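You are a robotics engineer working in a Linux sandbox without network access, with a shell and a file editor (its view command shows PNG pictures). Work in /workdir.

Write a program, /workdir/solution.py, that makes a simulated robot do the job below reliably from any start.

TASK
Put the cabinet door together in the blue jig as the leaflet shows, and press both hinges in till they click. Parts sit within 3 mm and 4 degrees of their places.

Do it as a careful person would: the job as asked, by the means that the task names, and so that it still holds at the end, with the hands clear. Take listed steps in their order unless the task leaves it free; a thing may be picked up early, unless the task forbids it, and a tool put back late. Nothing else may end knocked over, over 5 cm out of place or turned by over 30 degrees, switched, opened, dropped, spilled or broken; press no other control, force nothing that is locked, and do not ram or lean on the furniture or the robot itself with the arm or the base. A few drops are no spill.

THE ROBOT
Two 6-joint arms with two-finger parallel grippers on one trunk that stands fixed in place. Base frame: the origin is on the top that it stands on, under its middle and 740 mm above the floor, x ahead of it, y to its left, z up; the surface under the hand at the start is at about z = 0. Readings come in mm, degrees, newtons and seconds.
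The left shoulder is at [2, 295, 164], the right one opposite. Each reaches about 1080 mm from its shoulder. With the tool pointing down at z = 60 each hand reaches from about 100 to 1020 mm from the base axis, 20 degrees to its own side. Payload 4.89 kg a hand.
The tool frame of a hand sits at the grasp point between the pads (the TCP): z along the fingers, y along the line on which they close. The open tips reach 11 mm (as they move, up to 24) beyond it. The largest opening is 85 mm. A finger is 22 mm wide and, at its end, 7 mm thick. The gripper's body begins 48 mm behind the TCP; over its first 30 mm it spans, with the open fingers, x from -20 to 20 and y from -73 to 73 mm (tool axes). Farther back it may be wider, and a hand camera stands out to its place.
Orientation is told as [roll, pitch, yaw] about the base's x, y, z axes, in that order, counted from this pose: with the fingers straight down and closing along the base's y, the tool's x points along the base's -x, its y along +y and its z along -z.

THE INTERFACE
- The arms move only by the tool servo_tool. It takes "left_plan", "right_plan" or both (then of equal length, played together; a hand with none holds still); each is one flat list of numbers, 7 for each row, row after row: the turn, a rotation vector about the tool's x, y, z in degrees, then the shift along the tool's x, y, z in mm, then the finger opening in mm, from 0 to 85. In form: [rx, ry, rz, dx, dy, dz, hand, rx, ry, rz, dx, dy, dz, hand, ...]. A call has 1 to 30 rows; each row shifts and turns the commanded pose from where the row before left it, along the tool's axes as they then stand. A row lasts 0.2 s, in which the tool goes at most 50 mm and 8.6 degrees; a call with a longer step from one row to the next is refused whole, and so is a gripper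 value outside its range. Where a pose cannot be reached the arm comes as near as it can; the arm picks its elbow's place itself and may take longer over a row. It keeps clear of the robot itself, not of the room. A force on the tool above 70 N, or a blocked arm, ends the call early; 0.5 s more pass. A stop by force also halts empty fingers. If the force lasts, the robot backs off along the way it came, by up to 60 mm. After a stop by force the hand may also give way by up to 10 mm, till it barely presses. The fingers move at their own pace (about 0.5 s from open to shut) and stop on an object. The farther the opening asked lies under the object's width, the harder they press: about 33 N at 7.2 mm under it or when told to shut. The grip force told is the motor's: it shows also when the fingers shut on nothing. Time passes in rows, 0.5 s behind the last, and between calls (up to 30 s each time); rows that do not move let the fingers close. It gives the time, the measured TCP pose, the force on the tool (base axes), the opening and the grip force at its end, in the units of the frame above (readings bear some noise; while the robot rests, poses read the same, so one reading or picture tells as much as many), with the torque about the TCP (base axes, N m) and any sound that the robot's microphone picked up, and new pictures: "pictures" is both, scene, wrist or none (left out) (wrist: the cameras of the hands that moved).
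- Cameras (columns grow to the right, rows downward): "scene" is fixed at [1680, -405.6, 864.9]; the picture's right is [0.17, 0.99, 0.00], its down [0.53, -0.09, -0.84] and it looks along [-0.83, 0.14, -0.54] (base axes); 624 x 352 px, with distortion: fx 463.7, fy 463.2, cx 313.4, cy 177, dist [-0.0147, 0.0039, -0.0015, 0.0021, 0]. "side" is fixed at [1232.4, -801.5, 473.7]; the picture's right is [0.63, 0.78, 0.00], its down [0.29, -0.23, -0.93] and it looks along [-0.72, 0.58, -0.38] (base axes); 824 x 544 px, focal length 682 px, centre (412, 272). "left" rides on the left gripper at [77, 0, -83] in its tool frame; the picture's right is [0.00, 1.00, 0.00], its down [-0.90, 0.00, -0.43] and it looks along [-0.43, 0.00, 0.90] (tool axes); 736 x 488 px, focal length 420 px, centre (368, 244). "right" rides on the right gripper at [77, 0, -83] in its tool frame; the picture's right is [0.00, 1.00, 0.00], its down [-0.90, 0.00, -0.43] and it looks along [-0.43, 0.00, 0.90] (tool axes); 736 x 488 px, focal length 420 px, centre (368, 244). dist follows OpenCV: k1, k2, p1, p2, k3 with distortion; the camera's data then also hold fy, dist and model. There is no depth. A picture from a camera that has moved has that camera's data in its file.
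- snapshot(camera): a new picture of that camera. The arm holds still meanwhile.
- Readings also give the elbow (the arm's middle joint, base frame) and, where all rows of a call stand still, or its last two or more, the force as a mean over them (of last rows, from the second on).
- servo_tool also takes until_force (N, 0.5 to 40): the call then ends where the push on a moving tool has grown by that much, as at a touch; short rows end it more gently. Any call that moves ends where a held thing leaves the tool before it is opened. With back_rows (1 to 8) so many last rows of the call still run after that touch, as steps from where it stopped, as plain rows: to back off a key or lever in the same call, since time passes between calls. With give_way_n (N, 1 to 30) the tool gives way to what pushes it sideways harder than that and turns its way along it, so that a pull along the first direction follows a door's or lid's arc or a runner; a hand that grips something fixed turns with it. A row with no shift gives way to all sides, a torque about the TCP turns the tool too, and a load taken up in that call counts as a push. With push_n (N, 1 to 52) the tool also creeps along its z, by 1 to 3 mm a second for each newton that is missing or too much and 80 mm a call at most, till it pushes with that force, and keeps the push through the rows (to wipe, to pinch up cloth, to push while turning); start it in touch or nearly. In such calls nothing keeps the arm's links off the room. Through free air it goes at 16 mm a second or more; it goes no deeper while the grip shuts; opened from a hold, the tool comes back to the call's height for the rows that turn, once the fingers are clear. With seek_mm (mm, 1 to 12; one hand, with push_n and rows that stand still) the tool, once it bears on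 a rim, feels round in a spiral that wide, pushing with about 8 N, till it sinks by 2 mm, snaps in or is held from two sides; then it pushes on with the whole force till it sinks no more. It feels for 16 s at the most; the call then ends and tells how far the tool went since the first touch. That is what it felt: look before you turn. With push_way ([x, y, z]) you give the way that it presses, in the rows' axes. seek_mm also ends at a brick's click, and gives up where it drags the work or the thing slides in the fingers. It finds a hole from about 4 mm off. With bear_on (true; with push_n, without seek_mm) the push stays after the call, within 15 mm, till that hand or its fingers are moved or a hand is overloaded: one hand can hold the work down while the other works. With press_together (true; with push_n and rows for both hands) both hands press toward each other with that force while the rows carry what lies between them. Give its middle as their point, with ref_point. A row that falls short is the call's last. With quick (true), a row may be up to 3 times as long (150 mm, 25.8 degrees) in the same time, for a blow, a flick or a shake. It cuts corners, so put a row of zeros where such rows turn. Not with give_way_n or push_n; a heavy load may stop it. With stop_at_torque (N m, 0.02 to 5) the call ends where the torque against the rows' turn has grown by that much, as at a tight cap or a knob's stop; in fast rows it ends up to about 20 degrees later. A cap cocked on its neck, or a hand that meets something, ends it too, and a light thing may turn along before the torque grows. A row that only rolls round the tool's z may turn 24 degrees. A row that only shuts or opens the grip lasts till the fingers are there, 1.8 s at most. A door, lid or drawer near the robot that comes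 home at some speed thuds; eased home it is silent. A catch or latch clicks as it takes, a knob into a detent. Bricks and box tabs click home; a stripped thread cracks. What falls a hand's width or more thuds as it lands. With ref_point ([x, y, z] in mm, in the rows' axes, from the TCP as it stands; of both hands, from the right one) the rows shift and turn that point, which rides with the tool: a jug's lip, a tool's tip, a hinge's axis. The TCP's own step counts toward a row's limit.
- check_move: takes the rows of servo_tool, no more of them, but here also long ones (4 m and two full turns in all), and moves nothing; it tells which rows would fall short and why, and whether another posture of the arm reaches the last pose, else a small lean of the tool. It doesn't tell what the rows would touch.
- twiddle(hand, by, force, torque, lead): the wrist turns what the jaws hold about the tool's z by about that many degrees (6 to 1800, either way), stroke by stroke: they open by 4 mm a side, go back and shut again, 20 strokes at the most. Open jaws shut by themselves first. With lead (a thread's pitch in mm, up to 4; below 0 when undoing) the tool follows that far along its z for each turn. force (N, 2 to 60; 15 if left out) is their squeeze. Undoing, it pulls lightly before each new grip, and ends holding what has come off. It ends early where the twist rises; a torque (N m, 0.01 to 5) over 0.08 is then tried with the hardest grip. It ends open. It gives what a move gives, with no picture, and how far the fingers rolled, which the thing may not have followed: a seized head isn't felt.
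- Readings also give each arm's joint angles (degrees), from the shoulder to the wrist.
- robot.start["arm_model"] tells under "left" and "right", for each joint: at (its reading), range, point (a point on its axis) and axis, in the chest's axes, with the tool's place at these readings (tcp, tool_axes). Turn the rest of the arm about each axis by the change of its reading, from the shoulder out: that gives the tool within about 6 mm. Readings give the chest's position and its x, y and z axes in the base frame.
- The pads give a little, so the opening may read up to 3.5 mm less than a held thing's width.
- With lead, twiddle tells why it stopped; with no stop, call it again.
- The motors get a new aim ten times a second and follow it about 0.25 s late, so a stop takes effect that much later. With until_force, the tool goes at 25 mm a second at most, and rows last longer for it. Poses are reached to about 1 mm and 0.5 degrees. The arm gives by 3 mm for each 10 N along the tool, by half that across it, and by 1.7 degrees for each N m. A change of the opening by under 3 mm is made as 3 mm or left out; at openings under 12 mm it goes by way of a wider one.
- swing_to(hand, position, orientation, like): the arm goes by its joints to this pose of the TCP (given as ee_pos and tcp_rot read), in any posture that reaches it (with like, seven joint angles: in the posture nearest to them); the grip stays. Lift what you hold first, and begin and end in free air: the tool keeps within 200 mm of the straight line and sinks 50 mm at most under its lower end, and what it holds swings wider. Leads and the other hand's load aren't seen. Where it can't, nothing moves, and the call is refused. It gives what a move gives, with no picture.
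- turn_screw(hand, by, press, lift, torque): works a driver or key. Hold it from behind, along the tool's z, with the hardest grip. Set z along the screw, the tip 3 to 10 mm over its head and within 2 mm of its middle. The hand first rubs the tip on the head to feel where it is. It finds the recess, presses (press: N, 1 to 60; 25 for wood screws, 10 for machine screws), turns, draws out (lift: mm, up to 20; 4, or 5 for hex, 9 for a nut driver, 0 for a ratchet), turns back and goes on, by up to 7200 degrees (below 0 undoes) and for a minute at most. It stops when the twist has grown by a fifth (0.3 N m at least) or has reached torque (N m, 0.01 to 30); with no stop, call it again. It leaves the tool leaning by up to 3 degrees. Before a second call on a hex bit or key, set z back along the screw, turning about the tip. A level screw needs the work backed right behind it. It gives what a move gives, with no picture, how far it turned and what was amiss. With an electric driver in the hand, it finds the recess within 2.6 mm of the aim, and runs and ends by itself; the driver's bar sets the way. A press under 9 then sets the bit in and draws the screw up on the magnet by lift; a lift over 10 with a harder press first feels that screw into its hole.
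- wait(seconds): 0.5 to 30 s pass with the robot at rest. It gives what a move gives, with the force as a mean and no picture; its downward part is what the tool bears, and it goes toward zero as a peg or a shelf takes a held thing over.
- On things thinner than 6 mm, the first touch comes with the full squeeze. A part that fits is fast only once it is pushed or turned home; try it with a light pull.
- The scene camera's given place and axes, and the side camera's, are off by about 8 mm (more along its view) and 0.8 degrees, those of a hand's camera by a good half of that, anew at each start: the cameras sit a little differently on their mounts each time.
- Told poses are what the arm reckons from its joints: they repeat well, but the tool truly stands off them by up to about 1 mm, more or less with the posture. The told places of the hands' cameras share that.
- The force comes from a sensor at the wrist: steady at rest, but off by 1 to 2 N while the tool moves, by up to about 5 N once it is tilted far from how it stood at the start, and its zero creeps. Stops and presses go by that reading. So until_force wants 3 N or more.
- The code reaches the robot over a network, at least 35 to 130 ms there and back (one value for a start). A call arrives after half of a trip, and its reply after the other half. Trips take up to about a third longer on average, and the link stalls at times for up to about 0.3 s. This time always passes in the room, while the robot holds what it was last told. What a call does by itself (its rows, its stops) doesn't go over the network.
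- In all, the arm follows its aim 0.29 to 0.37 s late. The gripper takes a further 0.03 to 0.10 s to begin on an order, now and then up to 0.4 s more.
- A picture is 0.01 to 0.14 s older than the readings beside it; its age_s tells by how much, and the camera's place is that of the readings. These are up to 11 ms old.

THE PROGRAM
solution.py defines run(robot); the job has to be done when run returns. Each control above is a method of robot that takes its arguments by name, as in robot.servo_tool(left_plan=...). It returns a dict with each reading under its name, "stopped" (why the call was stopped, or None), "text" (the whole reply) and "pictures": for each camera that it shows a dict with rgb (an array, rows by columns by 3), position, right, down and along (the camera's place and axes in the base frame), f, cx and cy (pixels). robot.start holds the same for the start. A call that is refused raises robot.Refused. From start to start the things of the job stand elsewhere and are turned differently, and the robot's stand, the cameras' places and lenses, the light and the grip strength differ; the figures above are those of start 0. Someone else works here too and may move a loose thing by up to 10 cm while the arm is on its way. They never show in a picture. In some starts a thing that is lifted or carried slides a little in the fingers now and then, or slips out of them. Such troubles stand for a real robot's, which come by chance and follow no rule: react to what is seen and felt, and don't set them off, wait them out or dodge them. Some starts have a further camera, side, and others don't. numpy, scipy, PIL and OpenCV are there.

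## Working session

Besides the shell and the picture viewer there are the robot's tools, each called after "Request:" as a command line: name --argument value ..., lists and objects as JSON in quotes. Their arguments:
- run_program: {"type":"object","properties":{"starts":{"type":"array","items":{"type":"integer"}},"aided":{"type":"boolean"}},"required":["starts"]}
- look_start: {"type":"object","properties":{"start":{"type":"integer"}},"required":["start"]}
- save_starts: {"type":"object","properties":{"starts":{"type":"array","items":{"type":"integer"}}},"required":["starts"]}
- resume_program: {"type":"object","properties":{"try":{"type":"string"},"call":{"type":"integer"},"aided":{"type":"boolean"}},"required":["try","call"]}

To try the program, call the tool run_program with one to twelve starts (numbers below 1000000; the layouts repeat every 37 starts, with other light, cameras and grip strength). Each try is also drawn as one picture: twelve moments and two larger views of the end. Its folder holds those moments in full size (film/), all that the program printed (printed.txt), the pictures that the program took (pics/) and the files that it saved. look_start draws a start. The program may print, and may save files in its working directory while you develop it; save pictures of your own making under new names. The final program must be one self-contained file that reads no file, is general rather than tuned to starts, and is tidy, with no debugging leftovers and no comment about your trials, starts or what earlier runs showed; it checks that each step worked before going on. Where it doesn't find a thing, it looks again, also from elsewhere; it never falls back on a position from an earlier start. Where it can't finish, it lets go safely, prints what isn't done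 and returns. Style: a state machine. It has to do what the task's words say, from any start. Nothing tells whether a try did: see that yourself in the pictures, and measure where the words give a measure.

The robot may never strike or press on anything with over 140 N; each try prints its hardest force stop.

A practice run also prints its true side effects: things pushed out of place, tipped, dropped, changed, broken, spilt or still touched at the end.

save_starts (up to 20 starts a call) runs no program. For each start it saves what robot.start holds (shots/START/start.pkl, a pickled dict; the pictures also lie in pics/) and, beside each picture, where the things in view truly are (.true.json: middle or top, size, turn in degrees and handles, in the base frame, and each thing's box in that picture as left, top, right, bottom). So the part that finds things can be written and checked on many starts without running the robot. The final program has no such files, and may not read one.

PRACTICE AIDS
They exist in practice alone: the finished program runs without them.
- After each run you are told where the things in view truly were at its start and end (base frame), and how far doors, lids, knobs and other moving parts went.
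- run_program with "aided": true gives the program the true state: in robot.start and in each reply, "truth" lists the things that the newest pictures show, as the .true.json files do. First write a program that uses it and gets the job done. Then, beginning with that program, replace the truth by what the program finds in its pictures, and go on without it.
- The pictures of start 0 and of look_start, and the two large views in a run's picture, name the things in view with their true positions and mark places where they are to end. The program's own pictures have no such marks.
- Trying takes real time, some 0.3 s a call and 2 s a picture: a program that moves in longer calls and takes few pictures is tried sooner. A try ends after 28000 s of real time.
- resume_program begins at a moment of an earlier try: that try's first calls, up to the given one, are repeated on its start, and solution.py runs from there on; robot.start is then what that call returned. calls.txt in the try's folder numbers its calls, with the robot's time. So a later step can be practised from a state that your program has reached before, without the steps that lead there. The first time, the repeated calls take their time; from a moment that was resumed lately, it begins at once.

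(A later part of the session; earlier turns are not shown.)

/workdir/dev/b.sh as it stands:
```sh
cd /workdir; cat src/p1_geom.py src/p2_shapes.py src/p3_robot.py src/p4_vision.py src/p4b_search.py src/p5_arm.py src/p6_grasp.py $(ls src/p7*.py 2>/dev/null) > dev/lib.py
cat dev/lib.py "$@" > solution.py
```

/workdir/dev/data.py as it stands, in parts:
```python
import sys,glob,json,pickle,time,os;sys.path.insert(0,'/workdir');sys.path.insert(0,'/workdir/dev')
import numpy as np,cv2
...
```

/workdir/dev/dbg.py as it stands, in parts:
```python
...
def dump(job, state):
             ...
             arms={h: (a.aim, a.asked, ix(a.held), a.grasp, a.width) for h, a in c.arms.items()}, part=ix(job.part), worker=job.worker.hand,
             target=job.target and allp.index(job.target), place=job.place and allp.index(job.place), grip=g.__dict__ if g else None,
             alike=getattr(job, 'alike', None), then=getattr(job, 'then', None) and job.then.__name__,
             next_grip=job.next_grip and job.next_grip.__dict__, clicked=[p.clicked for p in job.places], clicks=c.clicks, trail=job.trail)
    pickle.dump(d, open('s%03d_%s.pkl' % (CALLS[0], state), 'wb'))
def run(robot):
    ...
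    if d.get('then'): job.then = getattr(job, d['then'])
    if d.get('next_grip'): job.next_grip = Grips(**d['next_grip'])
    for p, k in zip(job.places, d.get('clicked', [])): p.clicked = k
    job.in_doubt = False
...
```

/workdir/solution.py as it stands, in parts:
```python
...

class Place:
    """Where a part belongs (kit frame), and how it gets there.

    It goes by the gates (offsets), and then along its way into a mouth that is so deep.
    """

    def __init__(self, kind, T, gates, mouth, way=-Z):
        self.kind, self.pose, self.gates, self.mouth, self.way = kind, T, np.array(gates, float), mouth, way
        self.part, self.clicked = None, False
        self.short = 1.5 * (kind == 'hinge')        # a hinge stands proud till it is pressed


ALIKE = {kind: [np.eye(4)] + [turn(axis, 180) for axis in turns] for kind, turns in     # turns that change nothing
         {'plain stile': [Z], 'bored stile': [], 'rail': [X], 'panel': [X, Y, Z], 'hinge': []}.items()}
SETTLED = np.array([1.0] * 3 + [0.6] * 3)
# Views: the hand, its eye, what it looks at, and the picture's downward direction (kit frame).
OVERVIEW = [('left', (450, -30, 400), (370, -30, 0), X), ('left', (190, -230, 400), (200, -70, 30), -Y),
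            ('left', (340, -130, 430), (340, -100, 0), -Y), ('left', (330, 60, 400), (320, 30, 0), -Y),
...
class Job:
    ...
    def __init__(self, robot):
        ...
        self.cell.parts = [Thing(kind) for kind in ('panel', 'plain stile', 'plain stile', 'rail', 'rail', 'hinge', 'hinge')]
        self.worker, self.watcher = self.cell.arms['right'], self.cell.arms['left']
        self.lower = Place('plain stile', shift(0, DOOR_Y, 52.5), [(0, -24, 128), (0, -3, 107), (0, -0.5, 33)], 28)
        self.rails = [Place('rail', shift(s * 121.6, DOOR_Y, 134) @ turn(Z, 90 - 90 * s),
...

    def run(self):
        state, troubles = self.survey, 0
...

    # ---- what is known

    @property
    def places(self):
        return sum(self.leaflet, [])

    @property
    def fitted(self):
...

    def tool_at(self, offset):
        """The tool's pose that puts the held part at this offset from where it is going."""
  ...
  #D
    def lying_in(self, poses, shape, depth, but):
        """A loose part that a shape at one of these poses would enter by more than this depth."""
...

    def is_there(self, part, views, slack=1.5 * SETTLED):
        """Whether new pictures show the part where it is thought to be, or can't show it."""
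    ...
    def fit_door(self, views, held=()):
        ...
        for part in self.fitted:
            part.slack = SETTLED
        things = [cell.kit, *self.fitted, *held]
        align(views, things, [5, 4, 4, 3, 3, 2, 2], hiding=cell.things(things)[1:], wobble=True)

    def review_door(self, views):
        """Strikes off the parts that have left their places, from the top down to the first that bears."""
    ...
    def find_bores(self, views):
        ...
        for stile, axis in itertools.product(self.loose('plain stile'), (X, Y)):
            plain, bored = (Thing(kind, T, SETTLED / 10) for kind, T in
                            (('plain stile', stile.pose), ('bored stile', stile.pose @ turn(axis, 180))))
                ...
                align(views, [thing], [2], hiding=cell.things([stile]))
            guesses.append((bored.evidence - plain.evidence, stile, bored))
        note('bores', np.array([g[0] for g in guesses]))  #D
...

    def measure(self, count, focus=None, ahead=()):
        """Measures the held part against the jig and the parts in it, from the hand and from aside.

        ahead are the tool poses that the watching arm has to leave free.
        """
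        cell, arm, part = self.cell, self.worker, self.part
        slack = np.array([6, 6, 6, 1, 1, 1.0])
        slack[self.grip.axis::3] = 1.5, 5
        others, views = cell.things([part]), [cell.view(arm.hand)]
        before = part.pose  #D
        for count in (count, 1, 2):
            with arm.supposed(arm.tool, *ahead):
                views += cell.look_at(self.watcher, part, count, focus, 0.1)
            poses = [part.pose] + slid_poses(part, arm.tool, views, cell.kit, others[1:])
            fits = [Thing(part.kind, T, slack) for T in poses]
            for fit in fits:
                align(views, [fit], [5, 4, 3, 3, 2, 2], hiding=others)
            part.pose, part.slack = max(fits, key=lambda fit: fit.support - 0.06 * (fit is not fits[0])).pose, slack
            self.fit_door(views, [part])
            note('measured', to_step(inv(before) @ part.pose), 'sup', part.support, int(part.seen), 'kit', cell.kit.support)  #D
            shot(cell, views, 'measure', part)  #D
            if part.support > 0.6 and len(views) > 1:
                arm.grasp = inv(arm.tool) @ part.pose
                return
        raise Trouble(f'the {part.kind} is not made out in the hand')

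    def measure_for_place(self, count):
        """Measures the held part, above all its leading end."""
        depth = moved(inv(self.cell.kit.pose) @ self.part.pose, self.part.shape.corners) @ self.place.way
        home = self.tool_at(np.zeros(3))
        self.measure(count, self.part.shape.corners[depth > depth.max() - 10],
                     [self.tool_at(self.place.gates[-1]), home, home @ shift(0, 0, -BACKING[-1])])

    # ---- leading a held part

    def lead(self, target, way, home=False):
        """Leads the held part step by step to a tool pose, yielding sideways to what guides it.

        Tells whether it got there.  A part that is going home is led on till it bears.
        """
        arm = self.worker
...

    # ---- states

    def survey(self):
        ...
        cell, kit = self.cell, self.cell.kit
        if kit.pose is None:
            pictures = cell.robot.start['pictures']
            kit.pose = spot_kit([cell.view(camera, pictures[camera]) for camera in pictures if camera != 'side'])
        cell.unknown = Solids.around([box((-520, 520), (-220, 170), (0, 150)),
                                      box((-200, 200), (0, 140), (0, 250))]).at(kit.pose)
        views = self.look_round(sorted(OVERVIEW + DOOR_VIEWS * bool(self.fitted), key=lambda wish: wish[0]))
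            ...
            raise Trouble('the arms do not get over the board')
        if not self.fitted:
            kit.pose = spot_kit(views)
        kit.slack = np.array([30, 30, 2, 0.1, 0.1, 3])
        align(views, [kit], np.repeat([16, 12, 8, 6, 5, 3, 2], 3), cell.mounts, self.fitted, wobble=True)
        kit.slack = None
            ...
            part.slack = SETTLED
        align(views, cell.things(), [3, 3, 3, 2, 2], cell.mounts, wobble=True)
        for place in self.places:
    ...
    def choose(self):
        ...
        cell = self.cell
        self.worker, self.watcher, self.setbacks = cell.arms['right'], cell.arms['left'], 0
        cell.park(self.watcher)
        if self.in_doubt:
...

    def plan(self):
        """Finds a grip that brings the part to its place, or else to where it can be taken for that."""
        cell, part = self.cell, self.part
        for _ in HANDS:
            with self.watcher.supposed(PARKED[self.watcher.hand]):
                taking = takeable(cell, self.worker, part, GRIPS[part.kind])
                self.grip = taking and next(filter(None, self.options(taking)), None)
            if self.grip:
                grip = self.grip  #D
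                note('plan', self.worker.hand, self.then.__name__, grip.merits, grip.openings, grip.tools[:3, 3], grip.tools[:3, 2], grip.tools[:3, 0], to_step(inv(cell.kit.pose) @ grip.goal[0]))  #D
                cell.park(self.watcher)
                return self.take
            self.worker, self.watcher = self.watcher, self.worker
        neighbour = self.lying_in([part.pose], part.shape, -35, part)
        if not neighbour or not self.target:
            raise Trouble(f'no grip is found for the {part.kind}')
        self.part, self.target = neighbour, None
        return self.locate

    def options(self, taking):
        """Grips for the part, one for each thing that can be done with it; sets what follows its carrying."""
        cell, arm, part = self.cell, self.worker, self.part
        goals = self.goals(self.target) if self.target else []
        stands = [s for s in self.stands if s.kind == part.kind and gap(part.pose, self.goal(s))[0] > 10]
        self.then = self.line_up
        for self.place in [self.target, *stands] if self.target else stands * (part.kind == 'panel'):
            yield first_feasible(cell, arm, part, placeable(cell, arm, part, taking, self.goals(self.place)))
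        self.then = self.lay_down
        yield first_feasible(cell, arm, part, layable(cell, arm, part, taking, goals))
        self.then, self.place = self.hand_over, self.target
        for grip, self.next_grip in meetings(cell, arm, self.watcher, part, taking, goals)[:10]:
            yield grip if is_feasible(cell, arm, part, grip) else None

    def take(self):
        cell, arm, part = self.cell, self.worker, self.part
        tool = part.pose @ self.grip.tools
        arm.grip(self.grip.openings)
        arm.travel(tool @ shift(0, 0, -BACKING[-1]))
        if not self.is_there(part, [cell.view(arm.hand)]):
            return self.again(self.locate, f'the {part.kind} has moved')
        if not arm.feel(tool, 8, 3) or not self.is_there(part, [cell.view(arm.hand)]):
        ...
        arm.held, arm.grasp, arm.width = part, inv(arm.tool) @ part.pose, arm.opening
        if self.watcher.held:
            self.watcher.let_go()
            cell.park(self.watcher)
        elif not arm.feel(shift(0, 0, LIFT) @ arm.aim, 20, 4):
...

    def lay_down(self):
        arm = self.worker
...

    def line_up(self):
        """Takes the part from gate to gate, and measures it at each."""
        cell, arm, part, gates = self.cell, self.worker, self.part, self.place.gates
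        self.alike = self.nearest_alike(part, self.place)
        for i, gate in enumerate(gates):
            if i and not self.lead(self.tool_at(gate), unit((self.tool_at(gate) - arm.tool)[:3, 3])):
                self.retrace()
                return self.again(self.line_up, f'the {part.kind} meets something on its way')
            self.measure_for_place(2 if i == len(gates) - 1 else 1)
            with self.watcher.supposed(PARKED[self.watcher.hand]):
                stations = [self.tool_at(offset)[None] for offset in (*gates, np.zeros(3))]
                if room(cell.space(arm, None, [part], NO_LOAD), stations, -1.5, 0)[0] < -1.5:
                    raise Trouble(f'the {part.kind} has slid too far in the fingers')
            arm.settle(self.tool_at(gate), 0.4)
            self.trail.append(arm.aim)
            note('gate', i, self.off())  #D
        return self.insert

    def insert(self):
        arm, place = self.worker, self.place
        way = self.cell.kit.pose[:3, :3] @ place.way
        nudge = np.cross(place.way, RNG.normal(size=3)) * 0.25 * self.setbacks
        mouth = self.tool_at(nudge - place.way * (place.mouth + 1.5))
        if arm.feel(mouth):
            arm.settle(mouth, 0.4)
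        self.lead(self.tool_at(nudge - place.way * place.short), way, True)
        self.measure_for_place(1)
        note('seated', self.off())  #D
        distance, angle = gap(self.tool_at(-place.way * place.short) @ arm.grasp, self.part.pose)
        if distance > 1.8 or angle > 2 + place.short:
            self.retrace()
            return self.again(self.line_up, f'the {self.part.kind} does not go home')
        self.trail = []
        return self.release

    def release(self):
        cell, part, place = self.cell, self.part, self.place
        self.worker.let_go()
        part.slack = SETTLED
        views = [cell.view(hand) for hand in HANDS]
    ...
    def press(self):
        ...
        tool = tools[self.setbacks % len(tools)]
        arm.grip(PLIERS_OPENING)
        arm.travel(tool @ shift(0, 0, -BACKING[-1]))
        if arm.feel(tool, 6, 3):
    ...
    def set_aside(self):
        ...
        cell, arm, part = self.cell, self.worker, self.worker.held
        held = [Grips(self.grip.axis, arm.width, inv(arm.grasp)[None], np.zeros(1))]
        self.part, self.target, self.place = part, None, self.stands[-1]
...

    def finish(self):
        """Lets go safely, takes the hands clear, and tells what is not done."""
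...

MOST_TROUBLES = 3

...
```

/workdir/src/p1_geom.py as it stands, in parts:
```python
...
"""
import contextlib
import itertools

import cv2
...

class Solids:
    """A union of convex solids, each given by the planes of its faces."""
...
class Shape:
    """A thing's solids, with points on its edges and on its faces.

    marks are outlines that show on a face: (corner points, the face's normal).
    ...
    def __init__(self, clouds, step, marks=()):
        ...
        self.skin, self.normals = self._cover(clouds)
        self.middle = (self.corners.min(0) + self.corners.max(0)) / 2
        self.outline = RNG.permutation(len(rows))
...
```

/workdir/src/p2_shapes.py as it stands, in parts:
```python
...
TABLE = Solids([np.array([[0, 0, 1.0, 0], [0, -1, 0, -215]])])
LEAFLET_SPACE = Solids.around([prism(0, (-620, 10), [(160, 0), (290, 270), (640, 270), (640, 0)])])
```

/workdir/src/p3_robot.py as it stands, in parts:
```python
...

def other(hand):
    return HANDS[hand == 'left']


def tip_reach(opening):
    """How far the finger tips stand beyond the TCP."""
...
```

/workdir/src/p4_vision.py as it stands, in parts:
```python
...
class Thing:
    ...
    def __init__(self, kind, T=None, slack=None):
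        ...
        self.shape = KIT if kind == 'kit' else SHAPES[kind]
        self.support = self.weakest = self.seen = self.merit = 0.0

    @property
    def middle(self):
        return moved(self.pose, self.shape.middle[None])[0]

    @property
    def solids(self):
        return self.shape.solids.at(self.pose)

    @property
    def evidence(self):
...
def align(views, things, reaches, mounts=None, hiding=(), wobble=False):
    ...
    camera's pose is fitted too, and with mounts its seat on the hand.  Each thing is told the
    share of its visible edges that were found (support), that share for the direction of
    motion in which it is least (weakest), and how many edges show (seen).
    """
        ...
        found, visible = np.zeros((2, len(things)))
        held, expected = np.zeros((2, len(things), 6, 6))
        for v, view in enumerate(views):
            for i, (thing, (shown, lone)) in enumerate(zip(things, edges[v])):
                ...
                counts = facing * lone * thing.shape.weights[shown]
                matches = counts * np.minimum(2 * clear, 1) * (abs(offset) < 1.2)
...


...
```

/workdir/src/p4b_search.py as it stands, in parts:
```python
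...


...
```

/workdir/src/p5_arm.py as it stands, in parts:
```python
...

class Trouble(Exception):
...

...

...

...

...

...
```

```bash
cd /workdir; cp -r src src_020; cat > dev/edit1.py <<'EOF'
import sys; sys.path.insert(0,'/workdir/dev')
from ed import *
G,S2,V,B,A,R='src/p1_geom.py','src/p2_shapes.py','src/p4_vision.py','src/p4b_search.py','src/p5_arm.py','src/p6_grasp.py'
sub(G,'''class Solids:''','''def thinned(points, spacing):
    """Those of the points that keep this far from the ones kept before them."""
    kept = []
    while len(points):
        kept.append(points[0])
        points = points[np.linalg.norm(points - points[0], axis=1) > spacing]
    return np.array(kept)


class Solids:''')
sub(G,'''        self.middle = (self''','''        self.feelers = np.vstack([thinned(self.corners[ConvexHull(self.corners).vertices], 5),
                                  thinned(np.vstack([self.edges, self.skin]), 14)])
        self.middle = (self''')
sub(G,'''    """A thing's solids, with points on its edges and on its faces.
''','''    """A thing's solids, with points on its edges and on its faces, and feelers for what it would touch.
''')
sub(S2,"prism(0, (-620, 10), [(160, 0), (290, 270), (640, 270), (640, 0)])","prism(0, (-590, 0), [(155, 0), (335, 268), (640, 268), (640, 0)])")
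sub(V,"self.support = self.weakest = self.seen = self.merit = 0.0","self.support = self.seen = self.merit = 0.0")
sub(V,'''    share of its visible edges that were found (support), that share for the direction of
    motion in which it is least (weakest), and how many edges show (seen).''','''    share of its visible edges that were found (support), and how many edges show (seen).''')
sub(V,'''        held, expected = np.zeros((2, len(things), 6, 6))
''','')
sub(V,'''                matches = counts * np.minimum(2 * clear, 1) * (abs(offset) < 1.2)
                found[i] += matches.sum()
                visible[i] += counts.sum()
                held[i] += by_thing.T @ (by_thing * matches[:, None])
                expected[i] += by_thing.T @ (by_thing * counts[:, None])
''','''                close = abs(offset) < np.maximum(1.2, 0.45 * np.linalg.norm(by_thing[:, :3], axis=1))
                found[i] += counts @ (np.minimum(2 * clear, 1) * close)
                visible[i] += counts.sum()
''')
sub(V,'''        floor = np.diag(np.repeat([10, 10 * np.radians(thing.shape.corners.std(0).max()) ** 2], 3))
''','')
sub(V,'''        thing.weakest = np.linalg.eigvals(np.linalg.solve(expected[i] + floor, held[i] + floor)).real.min()
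''','''

def judged(kind, T, views, hiding):
    """A thing at this pose that is told how well the pictures bear it out."""
    thing = Thing(kind, T, np.full(6, 0.1))
    align(views, [thing], [2], hiding=hiding)
    return thing
''')
sub(B,"    return thing if is_credible(thing, clues, [kit] + known) else None","    return thing if is_credible(thing, clues, [kit] + known, 3) else None")
sub(B,'''def is_credible(thing, clues, hiding):
    """Whether the thing's edges were found, and its faces lie on pixels that nothing else explains."""''','''def is_credible(thing, clues, hiding, trust=0):
    """Whether the thing's edges were found, and its faces lie on pixels that nothing else explains.

    trust counts as so many such pixels, for a thing that is expected there.
    """''')
sub(B,"    thing.cover = np.maximum(votes, 0).sum() / max(np.abs(votes).sum(), 2)","    thing.cover = (np.maximum(votes, 0).sum() + trust) / max(np.abs(votes).sum() + trust, 2)")

sub(A,"        self.stopped, self.claims = None, ()","        self.stopped, self.claims, self.rest = None, (), np.zeros((2, 3))")
sub(A,'''    @property
    def force(self):
        return self.reading('ft_force')
''','''    @property
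    def felt(self):
        """The force and the torque on the tool beyond those at the last taring."""
        return np.array([self.reading('ft_force'), self.reading('ft_torque')]) - self.rest
''')
sub(A,'''        self.claims = tools
        try:
            yield
        finally:
            self.claims = ()
''','''        before, self.claims = self.claims, tools
        try:
            yield
        finally:
            self.claims = before
''')
sub(A,'''    def probe(self, T):
        """Goes a short way and rests; gives the force and the torque on the tool there."""
        rows = 1 + int(gap(self.aim, T)[0] / 3)
        self.play(between(self.aim, T, np.minimum(np.arange(1, rows + 4) / rows, 1)))
        return np.array([self.force, self.reading('ft_torque')])
''','''    def nudge(self, change):
        """Moves the commanded pose a short way, by a change in the base frame."""
        T = change @ self.aim
        rows = 1 + int(gap(self.aim, T)[0] / 3)
        self.play(between(self.aim, T, np.arange(1, rows + 1) / rows))

    def tare(self):
        self.play(np.stack([self.aim] * 4))
        self.rest = self.rest + self.felt

    def steer(self, T, point, axis):
        """Brings a point of the tool's frame to where a pose puts it, above all along one axis.

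        The arm moves in small jumps, so this takes some tries.  It doesn't fight a touch.
        """
        tries = []
        for _ in range(6):
            off = moved(self.tool, point[None])[0] - moved(T, point[None])[0] - self.felt[0] / STIFFNESS
            tilt = gap(self.tool, T)[1] / 0.45
            tries.append((max(abs(off @ axis) / 0.3, np.linalg.norm(off) / 1.1, tilt), self.aim))
            if tries[-1][0] < 1:
                return
            self.nudge(T @ inv(self.tool) if tilt > 1 and len(tries) < 3 else shift(-off))
        self.nudge(min(tries, key=lambda one: one[0])[1] @ inv(self.aim))
''')
sub(A,'''class Trouble(Exception):''','''STIFFNESS = 6.6         # N for each mm that the tool gives sideways
SENSOR = 0.135          # m from the wrist's force sensor to the TCP


class Trouble(Exception):''')
sub(A,"moved(arm.grasp, load_points(arm.held))","moved(arm.grasp, arm.held.shape.feelers)")
sub(A,'''    def look_at(self, arm, thing, count, focus=None, steepest=0.6, nearest=205):
        """Pictures of a thing, each from where it adds most to what the ones before tell about its pose."""
        views = []
        for _ in range(count):
            view = self.first_view(arm, self.viewpoints(arm, thing, views, focus, steepest, nearest))
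''','''    def look_at(self, arm, thing, count, focus=None, steepest=0.6, earlier=()):
        """Pictures of a thing, each from where it adds most to what the ones before tell about its pose."""
        views = []
        for _ in range(count):
            view = self.first_view(arm, self.viewpoints(arm, thing, [*earlier, *views], focus, steepest))
''')
sub(A,"def viewpoints(self, arm, thing, earlier, focus, steepest, nearest):","def viewpoints(self, arm, thing, earlier, focus, steepest):")
sub(A,"(nearest + RNG.exponential","(205 + RNG.exponential")
sub(A,'''        if gap(arm.tool, PARKED[arm.hand])[0] > 10:
            arm.travel''','''        if not arm.is_parked:
            arm.travel''')
sub(A,'''    def balls(self, T=None):''','''    @property
    def is_parked(self):
        return gap(self.tool, PARKED[self.hand])[0] < 10

    @property
    def mate(self):
        return self.cell.arms[HANDS[self.hand == 'left']]

    def balls(self, T=None):''')
sub(A,'''    def play(self, poses''','''    def alone(self):
        """Lets this arm plan as if the other one were parked."""
        return self.mate.supposed(PARKED[self.mate.hand])

    def play(self, poses''')
sub(A,'''        mate = self.arms[other(arm.hand)]
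        neighbour = np.vstack([mate.balls(T) for T in mate.claims or [None]])''','''        neighbour = np.vstack([arm.mate.balls(T) for T in arm.mate.claims or [None]])''')
sub('src/p3_robot.py','''def other(hand):
    return HANDS[hand == 'left']


''','')

sub(R,"""'panel': [Y, -Y], 'hinge': [Z]}""","""'panel': [Y, -Y],
           'hinge': [Z - 0.3 * X]}""")
sub(R,'''    opening to come in with, and the goal (a pose and the gates before it) that they serve."""

    def __init__(self, axis, width, tools, merits, openings=None, goal=None):
        self.axis, self.width, self.tools, self.merits, self.goal = axis, width, tools, merits, goal
        self.openings = np.full(len(tools), width + 14.0) if openings is None else openings

    def only(self, chosen):
        return Grips(self.axis, self.width, self.tools[chosen], self.merits[chosen], self.openings[chosen], self.goal)
''','''    opening to come in with, the goal (a pose and the gates before it) that they serve, and the
    grip with which the other hand takes over there."""

    def __init__(self, axis, width, tools, merits):
        self.axis, self.width, self.tools, self.merits = axis, width, tools, merits
        self.openings, self.goal, self.onward = np.full(len(tools), width + 14.0), None, None

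    def but(self, **changes):
        grips = copy.copy(self)
        vars(grips).update(changes)
        return grips

    def only(self, chosen):
        return self.but(tools=self.tools[chosen], merits=self.merits[chosen], openings=self.openings[chosen])
''')
sub(G,"import contextlib\n","import contextlib\nimport copy\n")
sub(R,'''        merits = grips.merits + np.minimum(gaps, 6) / 6
        found.append(Grips(grips.axis, grips.width, grips.tools, merits, openings, grips.goal).only(openings > 0))''','''        found.append(grips.but(merits=grips.merits + np.minimum(gaps, 6) / 6, openings=openings).only(openings > 0))''')
sub(R,'''        merits = grips.merits + np.minimum(gaps, 6) / 6
        found.append(Grips(grips.axis, grips.width, grips.tools, merits, grips.openings, (T, gates)).only(gaps >= 0.5))''','''        found.append(grips.but(merits=grips.merits + np.minimum(gaps, 6) / 6, goal=(T, gates)).only(gaps >= 0.5))''')
sub(R,"    points = moved(poses, load_points(part))\n","    points = moved(poses, part.shape.feelers)\n")
sub(R,'''def meetings(cell, giver, taker, part, choice, goals):
    """Pairs of grips, the best first: one to hold the part out in the air, one to take it over for a goal."""
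    with giver.supposed(PARKED[giver.hand]):
''','''def passable(cell, giver, part, choice, goals):
    """Those of the grips with which the arm can hold the part out so that the other one can take it for a goal."""
    taker = giver.mate
    with taker.alone():
''')
sub(R,"distance(moved(poses, load_points(part))).min(1))\n    pairs = []","distance(moved(poses, part.shape.feelers)).min(1))\n    found = []")
sub(R,'''            hold = holds[i]
            pairs.append((Grips(hold.axis, hold.width, hold.tools, hold.merits, hold.openings, (poses[i], [np.zeros(3)])),
                          taking[0]))
        if len(pairs) > 25:
            break
    return sorted(pairs, key=lambda pair: -pair[0].merits - pair[1].merits)
''','''            hold = holds[i].but(merits=holds[i].merits + taking[0].merits, goal=(poses[i], [np.zeros(3)]), onward=taking[0])
            found.append(hold.only(np.newaxis))
        if len(found) > 25:
            break
    return found
''')
sub(R,'''def load_points(part):
    return np.vstack([part.shape.corners[::max(1, len(part.shape.corners) // 30)], part.shape.skin[:60]])


''','')
sub(R,"moved(inv(grip.tools), load_points(part))","moved(inv(grip.tools), part.shape.feelers)")
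EOF
python3 dev/edit1.py; grep -n "other(\|load_points\|\.force\b\|probe(" src/*.py dev/dbg.py dev/data.py
```

```text
src/p7_job.py:134:            self.cell.park(self.cell.arms[other(hand)])
src/p7_job.py:234:        rest = arm.probe(arm.aim)
src/p7_job.py:238:            force, torque = arm.probe(shift(way * min(step, left + 1.5 * home) + aside) @ arm.aim) - rest
src/p7_job.py:393:        note('gripped', arm.opening, arm.force, to_step(inv(tool) @ arm.tool))  #D
src/p7_job.py:406:        note('lifted', arm.opening, arm.force)  #D
src/p7_job.py:491:            rest, closing = arm.probe(arm.aim)[0], tool[:3, 1]
src/p7_job.py:494:                arm.probe(shift(closing * ((arm.force - rest) @ closing) / 8) @ arm.aim)
src/p7_job.py:495:                note('squeeze', arm.opening, arm.reading('gripper_force'), arm.force - rest, cell.clicks)  #D
dev/dbg.py:69:    job.worker, job.watcher = c.arms[d.get('worker', 'right')], c.arms[other(d.get('worker', 'right'))]
dev/data.py:67:    job.worker,job.watcher=c.arms[d['worker']],c.arms[other(d['worker'])]
```

```bash
cd /workdir; cat > dev/edit2.py <<'EOF'
import sys,re; sys.path.insert(0,'/workdir/dev')
from ed import *
def between(f,a,b,new):
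    s=open('/workdir/'+f).read(); assert s.count(a)==1 and s.count(b)>=1,(a,b,s.count(a),s.count(b))
    i=s.index(a); j=s.index(b,i); open('/workdir/'+f,'w').write(s[:i]+new+s[j:])
between(J,'class Place:','ALIKE = ','''class Place:
    """Where a part belongs (kit frame), and how it gets there.

    It goes by two gates (offsets), and from the second one along its way, this much aside,
    through the mouths: each lies so far from home, and is narrow along an axis.
    """

    def __init__(self, kind, T, gates, mouths, way=-Z, aside=(0, 0, 0)):
        self.kind, self.pose, self.gates, self.mouths, self.way = kind, T, np.array(gates, float), mouths, way
        self.hover = aside + way * (self.gates[-1] @ way)
        self.short = 1.5 * (kind == 'hinge')        # a hinge stands proud till it is pressed
        self.part, self.clicked = None, False


''')
sub(J,'''SETTLED = np.array([1.0] * 3 + [0.6] * 3)
''','''SETTLED = np.array([1.0] * 3 + [0.6] * 3)
SLANT = 1.5         # the panel goes into the rails' grooves slanted, one corner after the other
''')
between(J,"        self.lower = Place(","    def run(self):",'''        self.lower = Place('plain stile', shift(0, DOOR_Y, 52.5), [(0, -24, 128), (0, -3, 106)],
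                           [(99, X), (27, Y)], aside=(0, -0.8, 0))
        self.rails = [Place('rail', shift(s * 121.5, DOOR_Y, 134) @ turn(Z, 90 - 90 * s),
                            [(-s * 30, -10, 40), (-s * 1.5, -1.5, 13)], [(8.6, Y)], aside=(s * 0.4, 0, 0)) for s in SIDES]
        self.panel = Place('panel', shift(0, DOOR_Y, 133), [(0, -22, 150), (0, 0, 130.5)],
                           [(126.8, X), (121.4, X), (118.2, Y), (112.8, Y), (9.5, Y)])
        self.upper = Place('bored stile', shift(0, DOOR_Y, 215.5), [(0, -26, 36), (0, -1.5, 13)], [(8.6, Y)])
        self.hinges = [Place('hinge', axes(-Y, Z, (s * BORE_X, DOOR_Y - 9.5, 215.5 + BORE_Z)),
                             [(0, -45, 0), (0, -15.5, 0)], [(11.5, X)], Y) for s in SIDES]
        self.leaflet = [[self.lower], self.rails, [self.panel], [self.upper], self.hinges]
        # To be taken anew, a rail can stand midway in the stile's groove, and the panel in its clips.
        self.clips = Place('panel', PANEL_CLIPS, [(0, 0, 50), (0, 0, 27)], [(22, Y)])
        self.stands = [self.clips] + [Place('rail', shift(0, DOOR_Y, 134) @ turn(Z, yaw), [(0, -10, 40), (0, 0, 13)],
                                            [(8.6, Y)]) for yaw in (0, 180)]
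        self.part = self.target = self.place = None     # the part at hand, its place, and where it goes now
        self.grip = self.then = self.origin = None      # how it is held, the state after its carrying, where it lay
        self.alike, self.trail = np.eye(4), []          # which way round it goes in, and the tool poses on its way
        self.setbacks, self.in_doubt = 0, True

''')
sub(J,"        self.worker, self.watcher = self.cell.arms['right'], self.cell.arms['left']\n        self.lower","        self.worker = self.cell.arms['right']\n        self.lower")
sub(J,'''    # ---- what is known

''','''    # ---- what is known

    @property
    def watcher(self):
        return self.worker.mate

''')
between(J,"    def tool_at(self, offset):","    def lying_in(",'''    @property
    def home(self):
        """The held part's pose where it is going."""
        return self.goal(self.place) @ self.alike

    @property
    def front(self):
        """The held part's corners that go in first, in its own frame."""
        corners = self.part.shape.corners
        depth = moved(inv(self.cell.kit.pose) @ self.home, corners) @ self.place.way
        return corners[depth > depth.max() - 3]

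    @property
    def offset(self):
        """How far the held part's front is from home (kit frame)."""
        return (moved(self.part.pose, self.front) - moved(self.home, self.front)).mean(0) @ self.cell.kit.pose[:3, :3]

    def tool_at(self, offset, slant=0):
        """The tool's pose that puts the held part at this offset from home, slanted about its front."""
        pivot = pose(self.cell.kit.pose[:3, :3], moved(self.home, self.front).mean(0))
        return pivot @ shift(offset) @ turn(Y, slant) @ inv(pivot) @ self.home @ inv(self.worker.grasp)

    def off(self):  #D
        step = to_step(inv(self.home) @ self.part.pose)[3:]  #D
        return np.r_[self.offset, step @ (inv(self.cell.kit.pose) @ self.home)[:3, :3].T]  #D
  #D
''')
sub(J,"self.cell.park(self.cell.arms[other(hand)])","self.cell.park(self.cell.arms[hand].mate)")
between(J,"    def is_there(self","    def review_door(",'''    def is_there(self, part, views):
        """Whether new pictures show the part where it is thought to be, or can't show it."""
        cell, seen = self.cell, Thing(part.kind, part.pose, 2.5 * SETTLED)
        others = cell.things([part])
        align(views, [seen], [10, 8, 6, 4, 3, 3], hiding=others, wobble=len(views) == 1)
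        clues = [Clues(view, cell.kit, others[1:], part.middle) for view in views]
        credible = is_credible(seen, clues, others, 3)
        part.support = seen.support
        note('there', part.kind, seen.support, seen.seen, seen.cover, to_step(inv(part.pose) @ seen.pose))  #D
        if not credible: shot(cell, views[:3], 'there', seen)  #D
        return credible or seen.seen < 60

    def fit_door(self, views, held=()):
        """Fits the jig and the parts in it to new pictures."""
        cell = self.cell
        for part in self.fitted:
            part.slack = SETTLED * ([0.05, 1, 1, 1, 1, 1] if part is self.lower.part else 1)
        things = [cell.kit, *self.fitted, *held]
        align(views, things, [5, 4, 4, 3, 3, 2, 2], hiding=cell.things(things)[1:], wobble=True)

''')
between(J,"            plain, bored = (Thing(","            guesses.append(",'''            plain = judged('plain stile', stile.pose, views, cell.things([stile]))
            bored = judged('bored stile', stile.pose @ turn(axis, 180), views, cell.things([stile]))
''')
between(J,"    def measure(self, count","    # ---- states",'''    def measure(self, count, focus=None, ahead=()):
        """Measures the held part against the jig and the parts in it, from the hand and from aside.

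        ahead are the tool poses that the watching arm has to leave free.
        """
        cell, arm, part = self.cell, self.worker, self.part
        part.slack = np.array([6, 6, 6, 2, 2, 2.0])
        part.slack[self.grip.axis::3] = 1.5, 5
        others, expected = cell.things([part]), Thing(part.kind, part.pose)
        own, views = cell.view(arm.hand), [] if self.watcher.is_parked else [cell.view(self.watcher.hand)]

        def borne_out(T):
            part.pose = T
            self.fit_door([own, *views], [part])
            return judged(part.kind, part.pose, views, others)

        for count in (count, 1, 2):
            with arm.supposed(arm.tool, *ahead):
                views += cell.look_at(self.watcher, part, count, focus, 0.1, views)
            best = borne_out(part.pose)
            if best.support < 0.8:
                note('weak', best.support)  #D
                rivals = [Thing(part.kind, T, part.slack)
                          for T in slid_poses(expected, arm.tool, [own, *views], cell.kit, others[1:])]
                for rival in rivals:
                    align([own, *views], [rival], [5, 4, 3, 3, 2, 2], hiding=others)
                rival = max((judged(part.kind, r.pose, views, others) for r in rivals), key=lambda r: r.support)
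                if rival.support > best.support + 0.06:
                    best = borne_out(rival.pose)
            note('measured', to_step(inv(expected.pose) @ part.pose), 'sup', best.support, int(best.seen), 'kit', cell.kit.support, np.array([p.support for p in self.fitted]))  #D
            shot(cell, [own, *views], 'measure', part)  #D
            if best.support > 0.62 and best.seen > 30:
                arm.grasp = inv(arm.tool) @ part.pose
                return
        raise Trouble(f'the {part.kind} is not made out in the hand')

    # ---- leading a held part

    def lead(self, stop, wary=False):
        """Leads the held part along its way till it bears this far from home, or is a little past that.

        It yields to what guides it; where it lands on a rim, it backs off and tries beside.
        A wary lead stops at the lightest touch.  Tells whether the part got there.
        """
        arm, place, R = self.worker, self.place, self.cell.kit.pose[:3, :3]
        depths = np.array([depth for depth, _ in place.mouths])
        searches = [self.hops(axis) for _, axis in place.mouths]
        way, left, aside, jams = R @ place.way, -self.offset @ place.way, np.zeros(3), 0
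        for _ in range(150):
            free = min(left - depth - 4 for depth in (*depths, stop) if left > depth - 8)
            if free > 5:
                arm.feel(shift(way * min(free, 25) + aside) @ arm.aim)
            else:
                arm.nudge(shift(way * (1 if wary or left < stop + 2 else 1.5) + aside))
            force, torque = arm.felt
            left, push = -self.offset @ place.way, -force @ way
            note('lead', self.off(), force @ R, torque @ R, (torque + SENSOR * np.cross(arm.tool[:3, 2], force)) @ R[:, 1])  #D
            if left < stop - 1.5 or (left < stop + 2 and push > 2.5):
                return True
            if wary:
                blocked = push > 2.5 or abs((torque + SENSOR * np.cross(arm.tool[:3, 2], force)) @ R[:, 1]) > 0.12
            else:
                blocked = push > 6 or (abs(torque @ arm.tool[:3, 1]) > 0.27 and place is not self.lower)
                aside = force + way * push
                aside = np.clip((aside - np.clip(aside, -0.8, 0.8)) / 5, -0.6, 0.6)
            if blocked or arm.stopped:
                arm.nudge(shift(aside - 2.5 * way))
                nearest = abs(depths - left).argmin()
                on_rim = abs(depths[nearest] - left) < 3.5
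                jams += not on_rim
                if jams > 3 or (on_rim and not next(searches[nearest], False)):
                    return False
        return False

    def hops(self, axis):
        """Shifts the held part to ever new places along an axis, as long as nothing is in the way."""
        arm, direction = self.worker, self.cell.kit.pose[:3, :3] @ axis
        tried = [self.offset @ axis]
        for hop in np.diff([0, 0.5, -0.5, 1, -1, 1.5, -1.5, 2, -2, 2.5, -2.5]):
            arm.nudge(shift(direction * hop))
            if abs(arm.felt[0] @ direction) > 6:
                return
            if abs(np.subtract(tried, self.offset @ axis)).min() > 0.4:
                tried.append(self.offset @ axis)
                note('hop', axis, np.array(tried))  #D
                yield True

    def retrace(self):
        """Takes the held part back the way it came, or leaves it where it sticks."""
        while self.trail:
            if not self.worker.feel(self.trail.pop(), 15, 4):
                self.trail = []
                self.worker.let_go()
                raise Trouble(f'the {self.part.kind} sticks')

    def swap(self):
        """Lets the hands change roles over a part that is being handed over."""
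        self.worker, self.grip = self.watcher, self.grip.onward.but(onward=self.grip)

''')
sub(J,'''        if kit.pose is None:
            pictures''','''        is_first = not self.part
        if kit.pose is None:
            pictures''')
sub(J,"box((-200, 200), (0, 140), (0, 250))","box((-200, 200), (0, 140), (0, 250 if is_first else 300))")
sub(J,'''        if not self.fitted:
            kit.pose = spot_kit(views)
''','''        if is_first:
            kit.pose = spot_kit(views)
        mounts = cell.mounts if is_first else None
''')
sub(J,"np.repeat([16, 12, 8, 6, 5, 3, 2], 3), cell.mounts, self.fitted","np.repeat([16, 12, 8, 6, 5, 3, 2], 3), mounts, self.fitted")
sub(J,"[3, 3, 3, 2, 2], cell.mounts, wobble=True)","[3, 3, 3, 2, 2], mounts, wobble=True)")
sub(J,"        self.worker, self.watcher, self.setbacks = cell.arms['right'], cell.arms['left'], 0\n","        self.worker, self.setbacks = cell.arms['right'], 0\n")
between(J,"    def plan(self):","    def lay_down(self):",'''    def plan(self):
        """Finds a grip that brings the part to its place, or else to where it can be taken for that."""
        cell, part, takings = self.cell, self.part, {}
        for self.place, self.then, able, goals in self.options():
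            for arm in (self.worker, self.watcher):
                with arm.alone():
                    if arm not in takings:
                        takings[arm] = takeable(cell, arm, part, GRIPS[part.kind])
                    self.grip = takings[arm] and first_feasible(cell, arm, part, able(cell, arm, part, takings[arm], goals))
                if self.grip:
                    grip = self.grip  #D
                    note('plan', arm.hand, self.then.__name__, grip.merits, grip.openings, grip.tools[:3, 3], grip.tools[:3, 2], grip.tools[:3, 0], to_step(inv(cell.kit.pose) @ grip.goal[0]))  #D
                    self.worker, self.origin = arm, part.pose
                    cell.park(self.watcher)
                    return self.take
        neighbour = self.lying_in([part.pose], part.shape, -35, part)
        if not neighbour or not self.target:
            raise Trouble(f'no grip is found for the {part.kind}')
        self.part, self.target = neighbour, None
        return self.locate

    def options(self):
        """What can be done with the part, the best first: its next place, the state after its
        carrying, the function that picks the grips for that, and the goals that this is given."""
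        part = self.part
        goals = self.goals(self.target) if self.target else []
        stands = [s for s in self.stands if s.kind == part.kind and gap(part.pose, self.goal(s))[0] > 10]
        for place in [self.target, *stands] if self.target else stands * (part.kind == 'panel'):
            yield place, self.line_up, placeable, self.goals(place)
        yield None, self.lay_down, layable, goals
        yield self.target, self.hand_over, passable, goals

    def take(self):
        cell, arm, part = self.cell, self.worker, self.part
        tool = part.pose @ self.grip.tools
        arm.grip(self.grip.openings)
        arm.travel(tool @ shift(0, 0, -BACKING[-1]))
        if not self.is_there(part, [cell.view(arm.hand)]):
            return self.retake(f'the {part.kind} has moved')
        if not arm.feel(tool, 8, 3) or not (self.is_there(part, [cell.view(arm.hand)]) or part.support > 0.4):
            note('not arrived', arm.stopped, to_step(inv(tool) @ arm.tool))  #D
            arm.slide(tool @ shift(0, 0, -BACKING[-1]))
            return self.retake(f'the fingers do not get round the {part.kind}')
        arm.settle(tool)
        arm.grip(0)
        note('gripped', arm.opening, arm.reading('ft_force'), to_step(inv(tool) @ arm.tool))  #D
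        if abs(arm.opening + 1 - self.grip.width) > 3:
            arm.grip(max(self.grip.openings, arm.opening + 6))
            arm.withdraw()
            return self.retake(f'the fingers do not close on the {part.kind}')
        arm.held, arm.grasp, arm.width = part, inv(arm.tool) @ part.pose, arm.opening
        if self.watcher.held:
            self.watcher.let_go()
            cell.park(self.watcher)
        elif not arm.feel(shift(0, 0, LIFT) @ arm.aim, 20, 4):
            arm.slide(tool, 3)
            arm.let_go()
            raise Trouble(f'the {part.kind} does not come free')
        return self.carry

    def retake(self, reason):
        """The state with which a failed taking begins again."""
        if not self.watcher.held:
            return self.again(self.locate, reason)
        self.swap()
        return self.again(self.hand_over, reason)

    def carry(self):
        T, gates = self.grip.goal
        self.worker.travel(shift(gates[0]) @ T @ inv(self.worker.grasp))
        self.setbacks = 0
        return self.then

    def hand_over(self):
        """The watching hand takes the part from the working one, and goes on with it."""
        self.measure(2)
        self.worker.settle(self.grip.goal[0] @ inv(self.worker.grasp))
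        self.swap()
        self.then = self.line_up
        return self.take

''')
between(J,"    def line_up(self):","    def release(self):",'''    def line_up(self):
        """Takes the part through the gates, and measures it at each."""
        cell, arm, part, place = self.cell, self.worker, self.part, self.place
        self.alike = self.nearest_alike(part, place)
        for offsets in (place.gates, [place.hover]):
            stations = [self.tool_at(offset) for offset in (*place.gates, np.zeros(3))]
            self.measure(1, self.front, [*stations[1:], stations[-1] @ shift(0, 0, -BACKING[-1])])
            with arm.alone():
                stations = [self.tool_at(offset)[None] for offset in (*place.gates, np.zeros(3))]
                if room(cell.space(arm, None, [part], NO_LOAD), stations, -1.5, 0)[0] < -1.5:
                    raise Trouble(f'the {part.kind} has slid too far in the fingers')
            if not self.trail:
                arm.tare()
            for offset in offsets:
                if not arm.feel(self.tool_at(offset), 5, 3):
                    self.retrace()
                    return self.again(self.line_up, f'the {part.kind} meets something on its way')
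                self.trail.append(arm.aim)
            note('gate', self.off())  #D
        return self.insert

    def insert(self):
        arm, place, R = self.worker, self.place, self.cell.kit.pose[:3, :3]
        slant = SLANT * (place is self.panel)
        narrow = X if place in (self.lower, *self.hinges) else Y
        arm.steer(self.tool_at(place.hover, slant), moved(arm.grasp, self.front).mean(0), R @ narrow)
        note('steered', self.off())  #D
        self.trail.append(arm.aim)
        is_in = not slant or self.lead(108.5, True)
        if slant and is_in:
            self.trail.append(arm.aim)
            arm.nudge(self.tool_at(self.offset) @ inv(self.tool_at(self.offset, slant)))
        if not (is_in and self.lead(place.short)):
            self.retrace()
            return self.again(self.line_up, f'the {self.part.kind} does not go home')
        self.trail = []
        return self.release

''')
sub(J,"        part.slack = SETTLED\n        views = [cell.view(hand) for hand in HANDS]","        part.slack = SETTLED * ([0.05, 1, 1, 1, 1, 1] if place is self.lower else 1)\n        views = [cell.view(hand) for hand in HANDS]")
between(J,"            rest, closing = arm.probe","            arm.grip(PLIERS_OPENING)\n        arm.withdraw()",'''            arm.tare()
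            for opening in (24, 20, 0, 0):
                arm.grip(opening)
                arm.nudge(shift(tool[:3, 1] * (arm.felt[0] @ tool[:3, 1]) / 8))
                note('squeeze', arm.opening, arm.reading('gripper_force'), arm.felt[0], cell.clicks)  #D
            place.clicked = cell.clicks > sum(hinge.clicked for hinge in self.hinges)
''')
sub(J,'''        if self.watcher.held:
            self.worker, self.watcher = self.watcher, self.worker
''','''        if self.watcher.held:
            self.swap()
''')
between(J,"        held = [Grips(self.grip.axis","    def finish(self):",'''        held = Grips(self.grip.axis, arm.width, inv(arm.grasp)[None], np.zeros(1))
        self.part, self.target, self.place = part, None, self.clips
        if part.kind == 'panel':
            self.then, grips = self.line_up, ranked(placeable(cell, arm, part, [held], self.goals(self.clips)))
        else:
            self.then, grips = self.lay_down, ranked(layable(cell, arm, part, [held]))[:10]
            grips.append(held.only(0).but(goal=(self.origin, [LIFT * Z])))
        for self.grip in grips:
            T, gates = self.grip.goal
            if cell.space(arm).route(arm.tool, shift(gates[0]) @ T @ self.grip.tools) is not None:
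                return self.carry
        raise Trouble(f'no place is found to put the {part.kind} down')

''')
sub(J,"MOST_TROUBLES = 3","MOST_TROUBLES = 4")
D='dev/dbg.py'
sub(D,"grip=g.__dict__ if g else None,","grip=g and dict(g.__dict__, onward=g.onward and dict(g.onward.__dict__, onward=None)), origin=job.origin, rests={h: a.rest for h, a in c.arms.items()},")
sub(D,"next_grip=job.next_grip and job.next_grip.__dict__, ","")
sub(D,"    job.worker, job.watcher = c.arms[d.get('worker', 'right')], c.arms[other(d.get('worker', 'right'))]\n    if d.get('grip'): job.grip = Grips(**d['grip'])\n","""    job.worker, job.origin = c.arms[d.get('worker', 'right')], d.get('origin')
    mk = lambda g: g and GRIPS['hinge'][0].but(**dict(g, onward=mk(g.get('onward'))))
    job.grip = mk(d.get('grip'))
    for h, r in d.get('rests', {}).items(): c.arms[h].rest = r
""")
sub(D,"    if d.get('next_grip'): job.next_grip = Grips(**d['next_grip'])\n","")
sub('dev/data.py',"    job.worker,job.watcher=c.arms[d['worker']],c.arms[other(d['worker'])]\n    if d.get('grip'): job.grip=Grips(**d['grip'])\n","""    job.worker,job.origin=c.arms[d['worker']],d.get('origin')
    mk=lambda g:g and GRIPS['hinge'][0].but(**dict(g,onward=mk(g.get('onward'))))
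    job.grip=mk(d.get('grip'))
""")
EOF
python3 dev/edit2.py && sh dev/b.sh dev/dbg.py && python3 -m pyflakes solution.py 2>&1 | head; python3 -c "
import time;t=time.time()
import solution as S;print(time.time()-t,{k:len(s.feelers) for k,s in S.SHAPES.items()})"; ls runs | tail -20; ls runs/020_start1 | tail -30
```

```text
python3.13: No module named pyflakes
1.297926425933838 {'plain stile': 137, 'bored stile': 136, 'rail': 69, 'panel': 110, 'hinge': 67}
008_start4
008_start5
008_start8
009_start1
010_start1
011_start1
012_start1
013_start1
014_start1
015_start1
016_start1
017_start1
018_start1
019_start1
020_start0
020_start1
020_start2
020_start8
021_start1
021_start2
s224_take.pkl
s232_carry.pkl
s234_line_up.pkl
s260_insert.pkl
s271_release.pkl
s276_locate.pkl
s283_plan.pkl
s283_take.pkl
s291_carry.pkl
s294_line_up.pkl
s319_insert.pkl
s330_release.pkl
s336_choose.pkl
s336_locate.pkl
s342_plan.pkl
s342_take.pkl
s351_carry.pkl
s354_line_up.pkl
s381_insert.pkl
s408_line_up.pkl
s433_insert.pkl
s462_line_up.pkl
s486_insert.pkl
s508_line_up.pkl
s530_insert.pkl
s549_line_up.pkl
s552_recover.pkl
s554_recover.pkl
s554_set_aside.pkl
solution.py
```

```bash
cd /workdir; ls runs/020_start8/s*set_aside* ; cat > dev/t3.py <<'EOF'
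from data import *
for run,call in (('020_start1',554),):
    j=job_at(run,call,'set_aside');c=j.cell;arm=j.worker;part=arm.held
    K=inv(c.kit.pose)
    print(to_step(K@part.pose),(K@arm.tool).round(2),arm.width)
    held=Grips(j.grip.axis,arm.width,inv(arm.grasp)[None],np.zeros(1))
    for T,gates in j.goals(j.clips):
        way=[shift(g)@T@held.tools for g in [np.zeros(3),*gates]]
        sp=c.space(arm,held.width,[part],NO_LOAD)
        print([(sp.clearance(arm.linkage.joints(w,JOINT_SPARE))) for w in way],(K@way[0][0])[:3,2])
    try: print(j.set_aside())
    except Trouble as e: print(e)
EOF
python3 dev/t3.py; grep -n "set_aside\|recover\|line_up:" runs/020_start8/printed.txt | head
```

```text
runs/020_start8/s084_set_aside.pkl
[ -2.23  15.98 284.04   0.3   14.44   0.87] [[ -0.97  -0.01   0.25  -3.65]
 [ -0.01   1.    -0.    16.85]
 [ -0.25  -0.01  -0.97 310.81]
 [  0.     0.     0.     1.  ]] 5.9
[array([-14.91]), array([-14.91]), array([-14.91])] [ 0.49 -0.01 -0.87]
[array([-242.03]), array([-192.03]), array([-215.03])] [0.49 0.01 0.87]
[array([-242.03]), array([-192.03]), array([-215.03])] [-0.49 -0.01  0.87]
[array([44.9]), array([88.1]), array([65.19])] [-0.49  0.01 -0.87]
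no place is found to put the panel down
17:STATE recover 94.30 27
51:STATE recover 276.20 83
52:STATE set_aside 281.40 84
53:set_aside: no place is found to put the plain stile down
54:STATE recover 281.40 84
55:STATE set_aside 281.40 84
56:set_aside: no place is found to put the plain stile down
```

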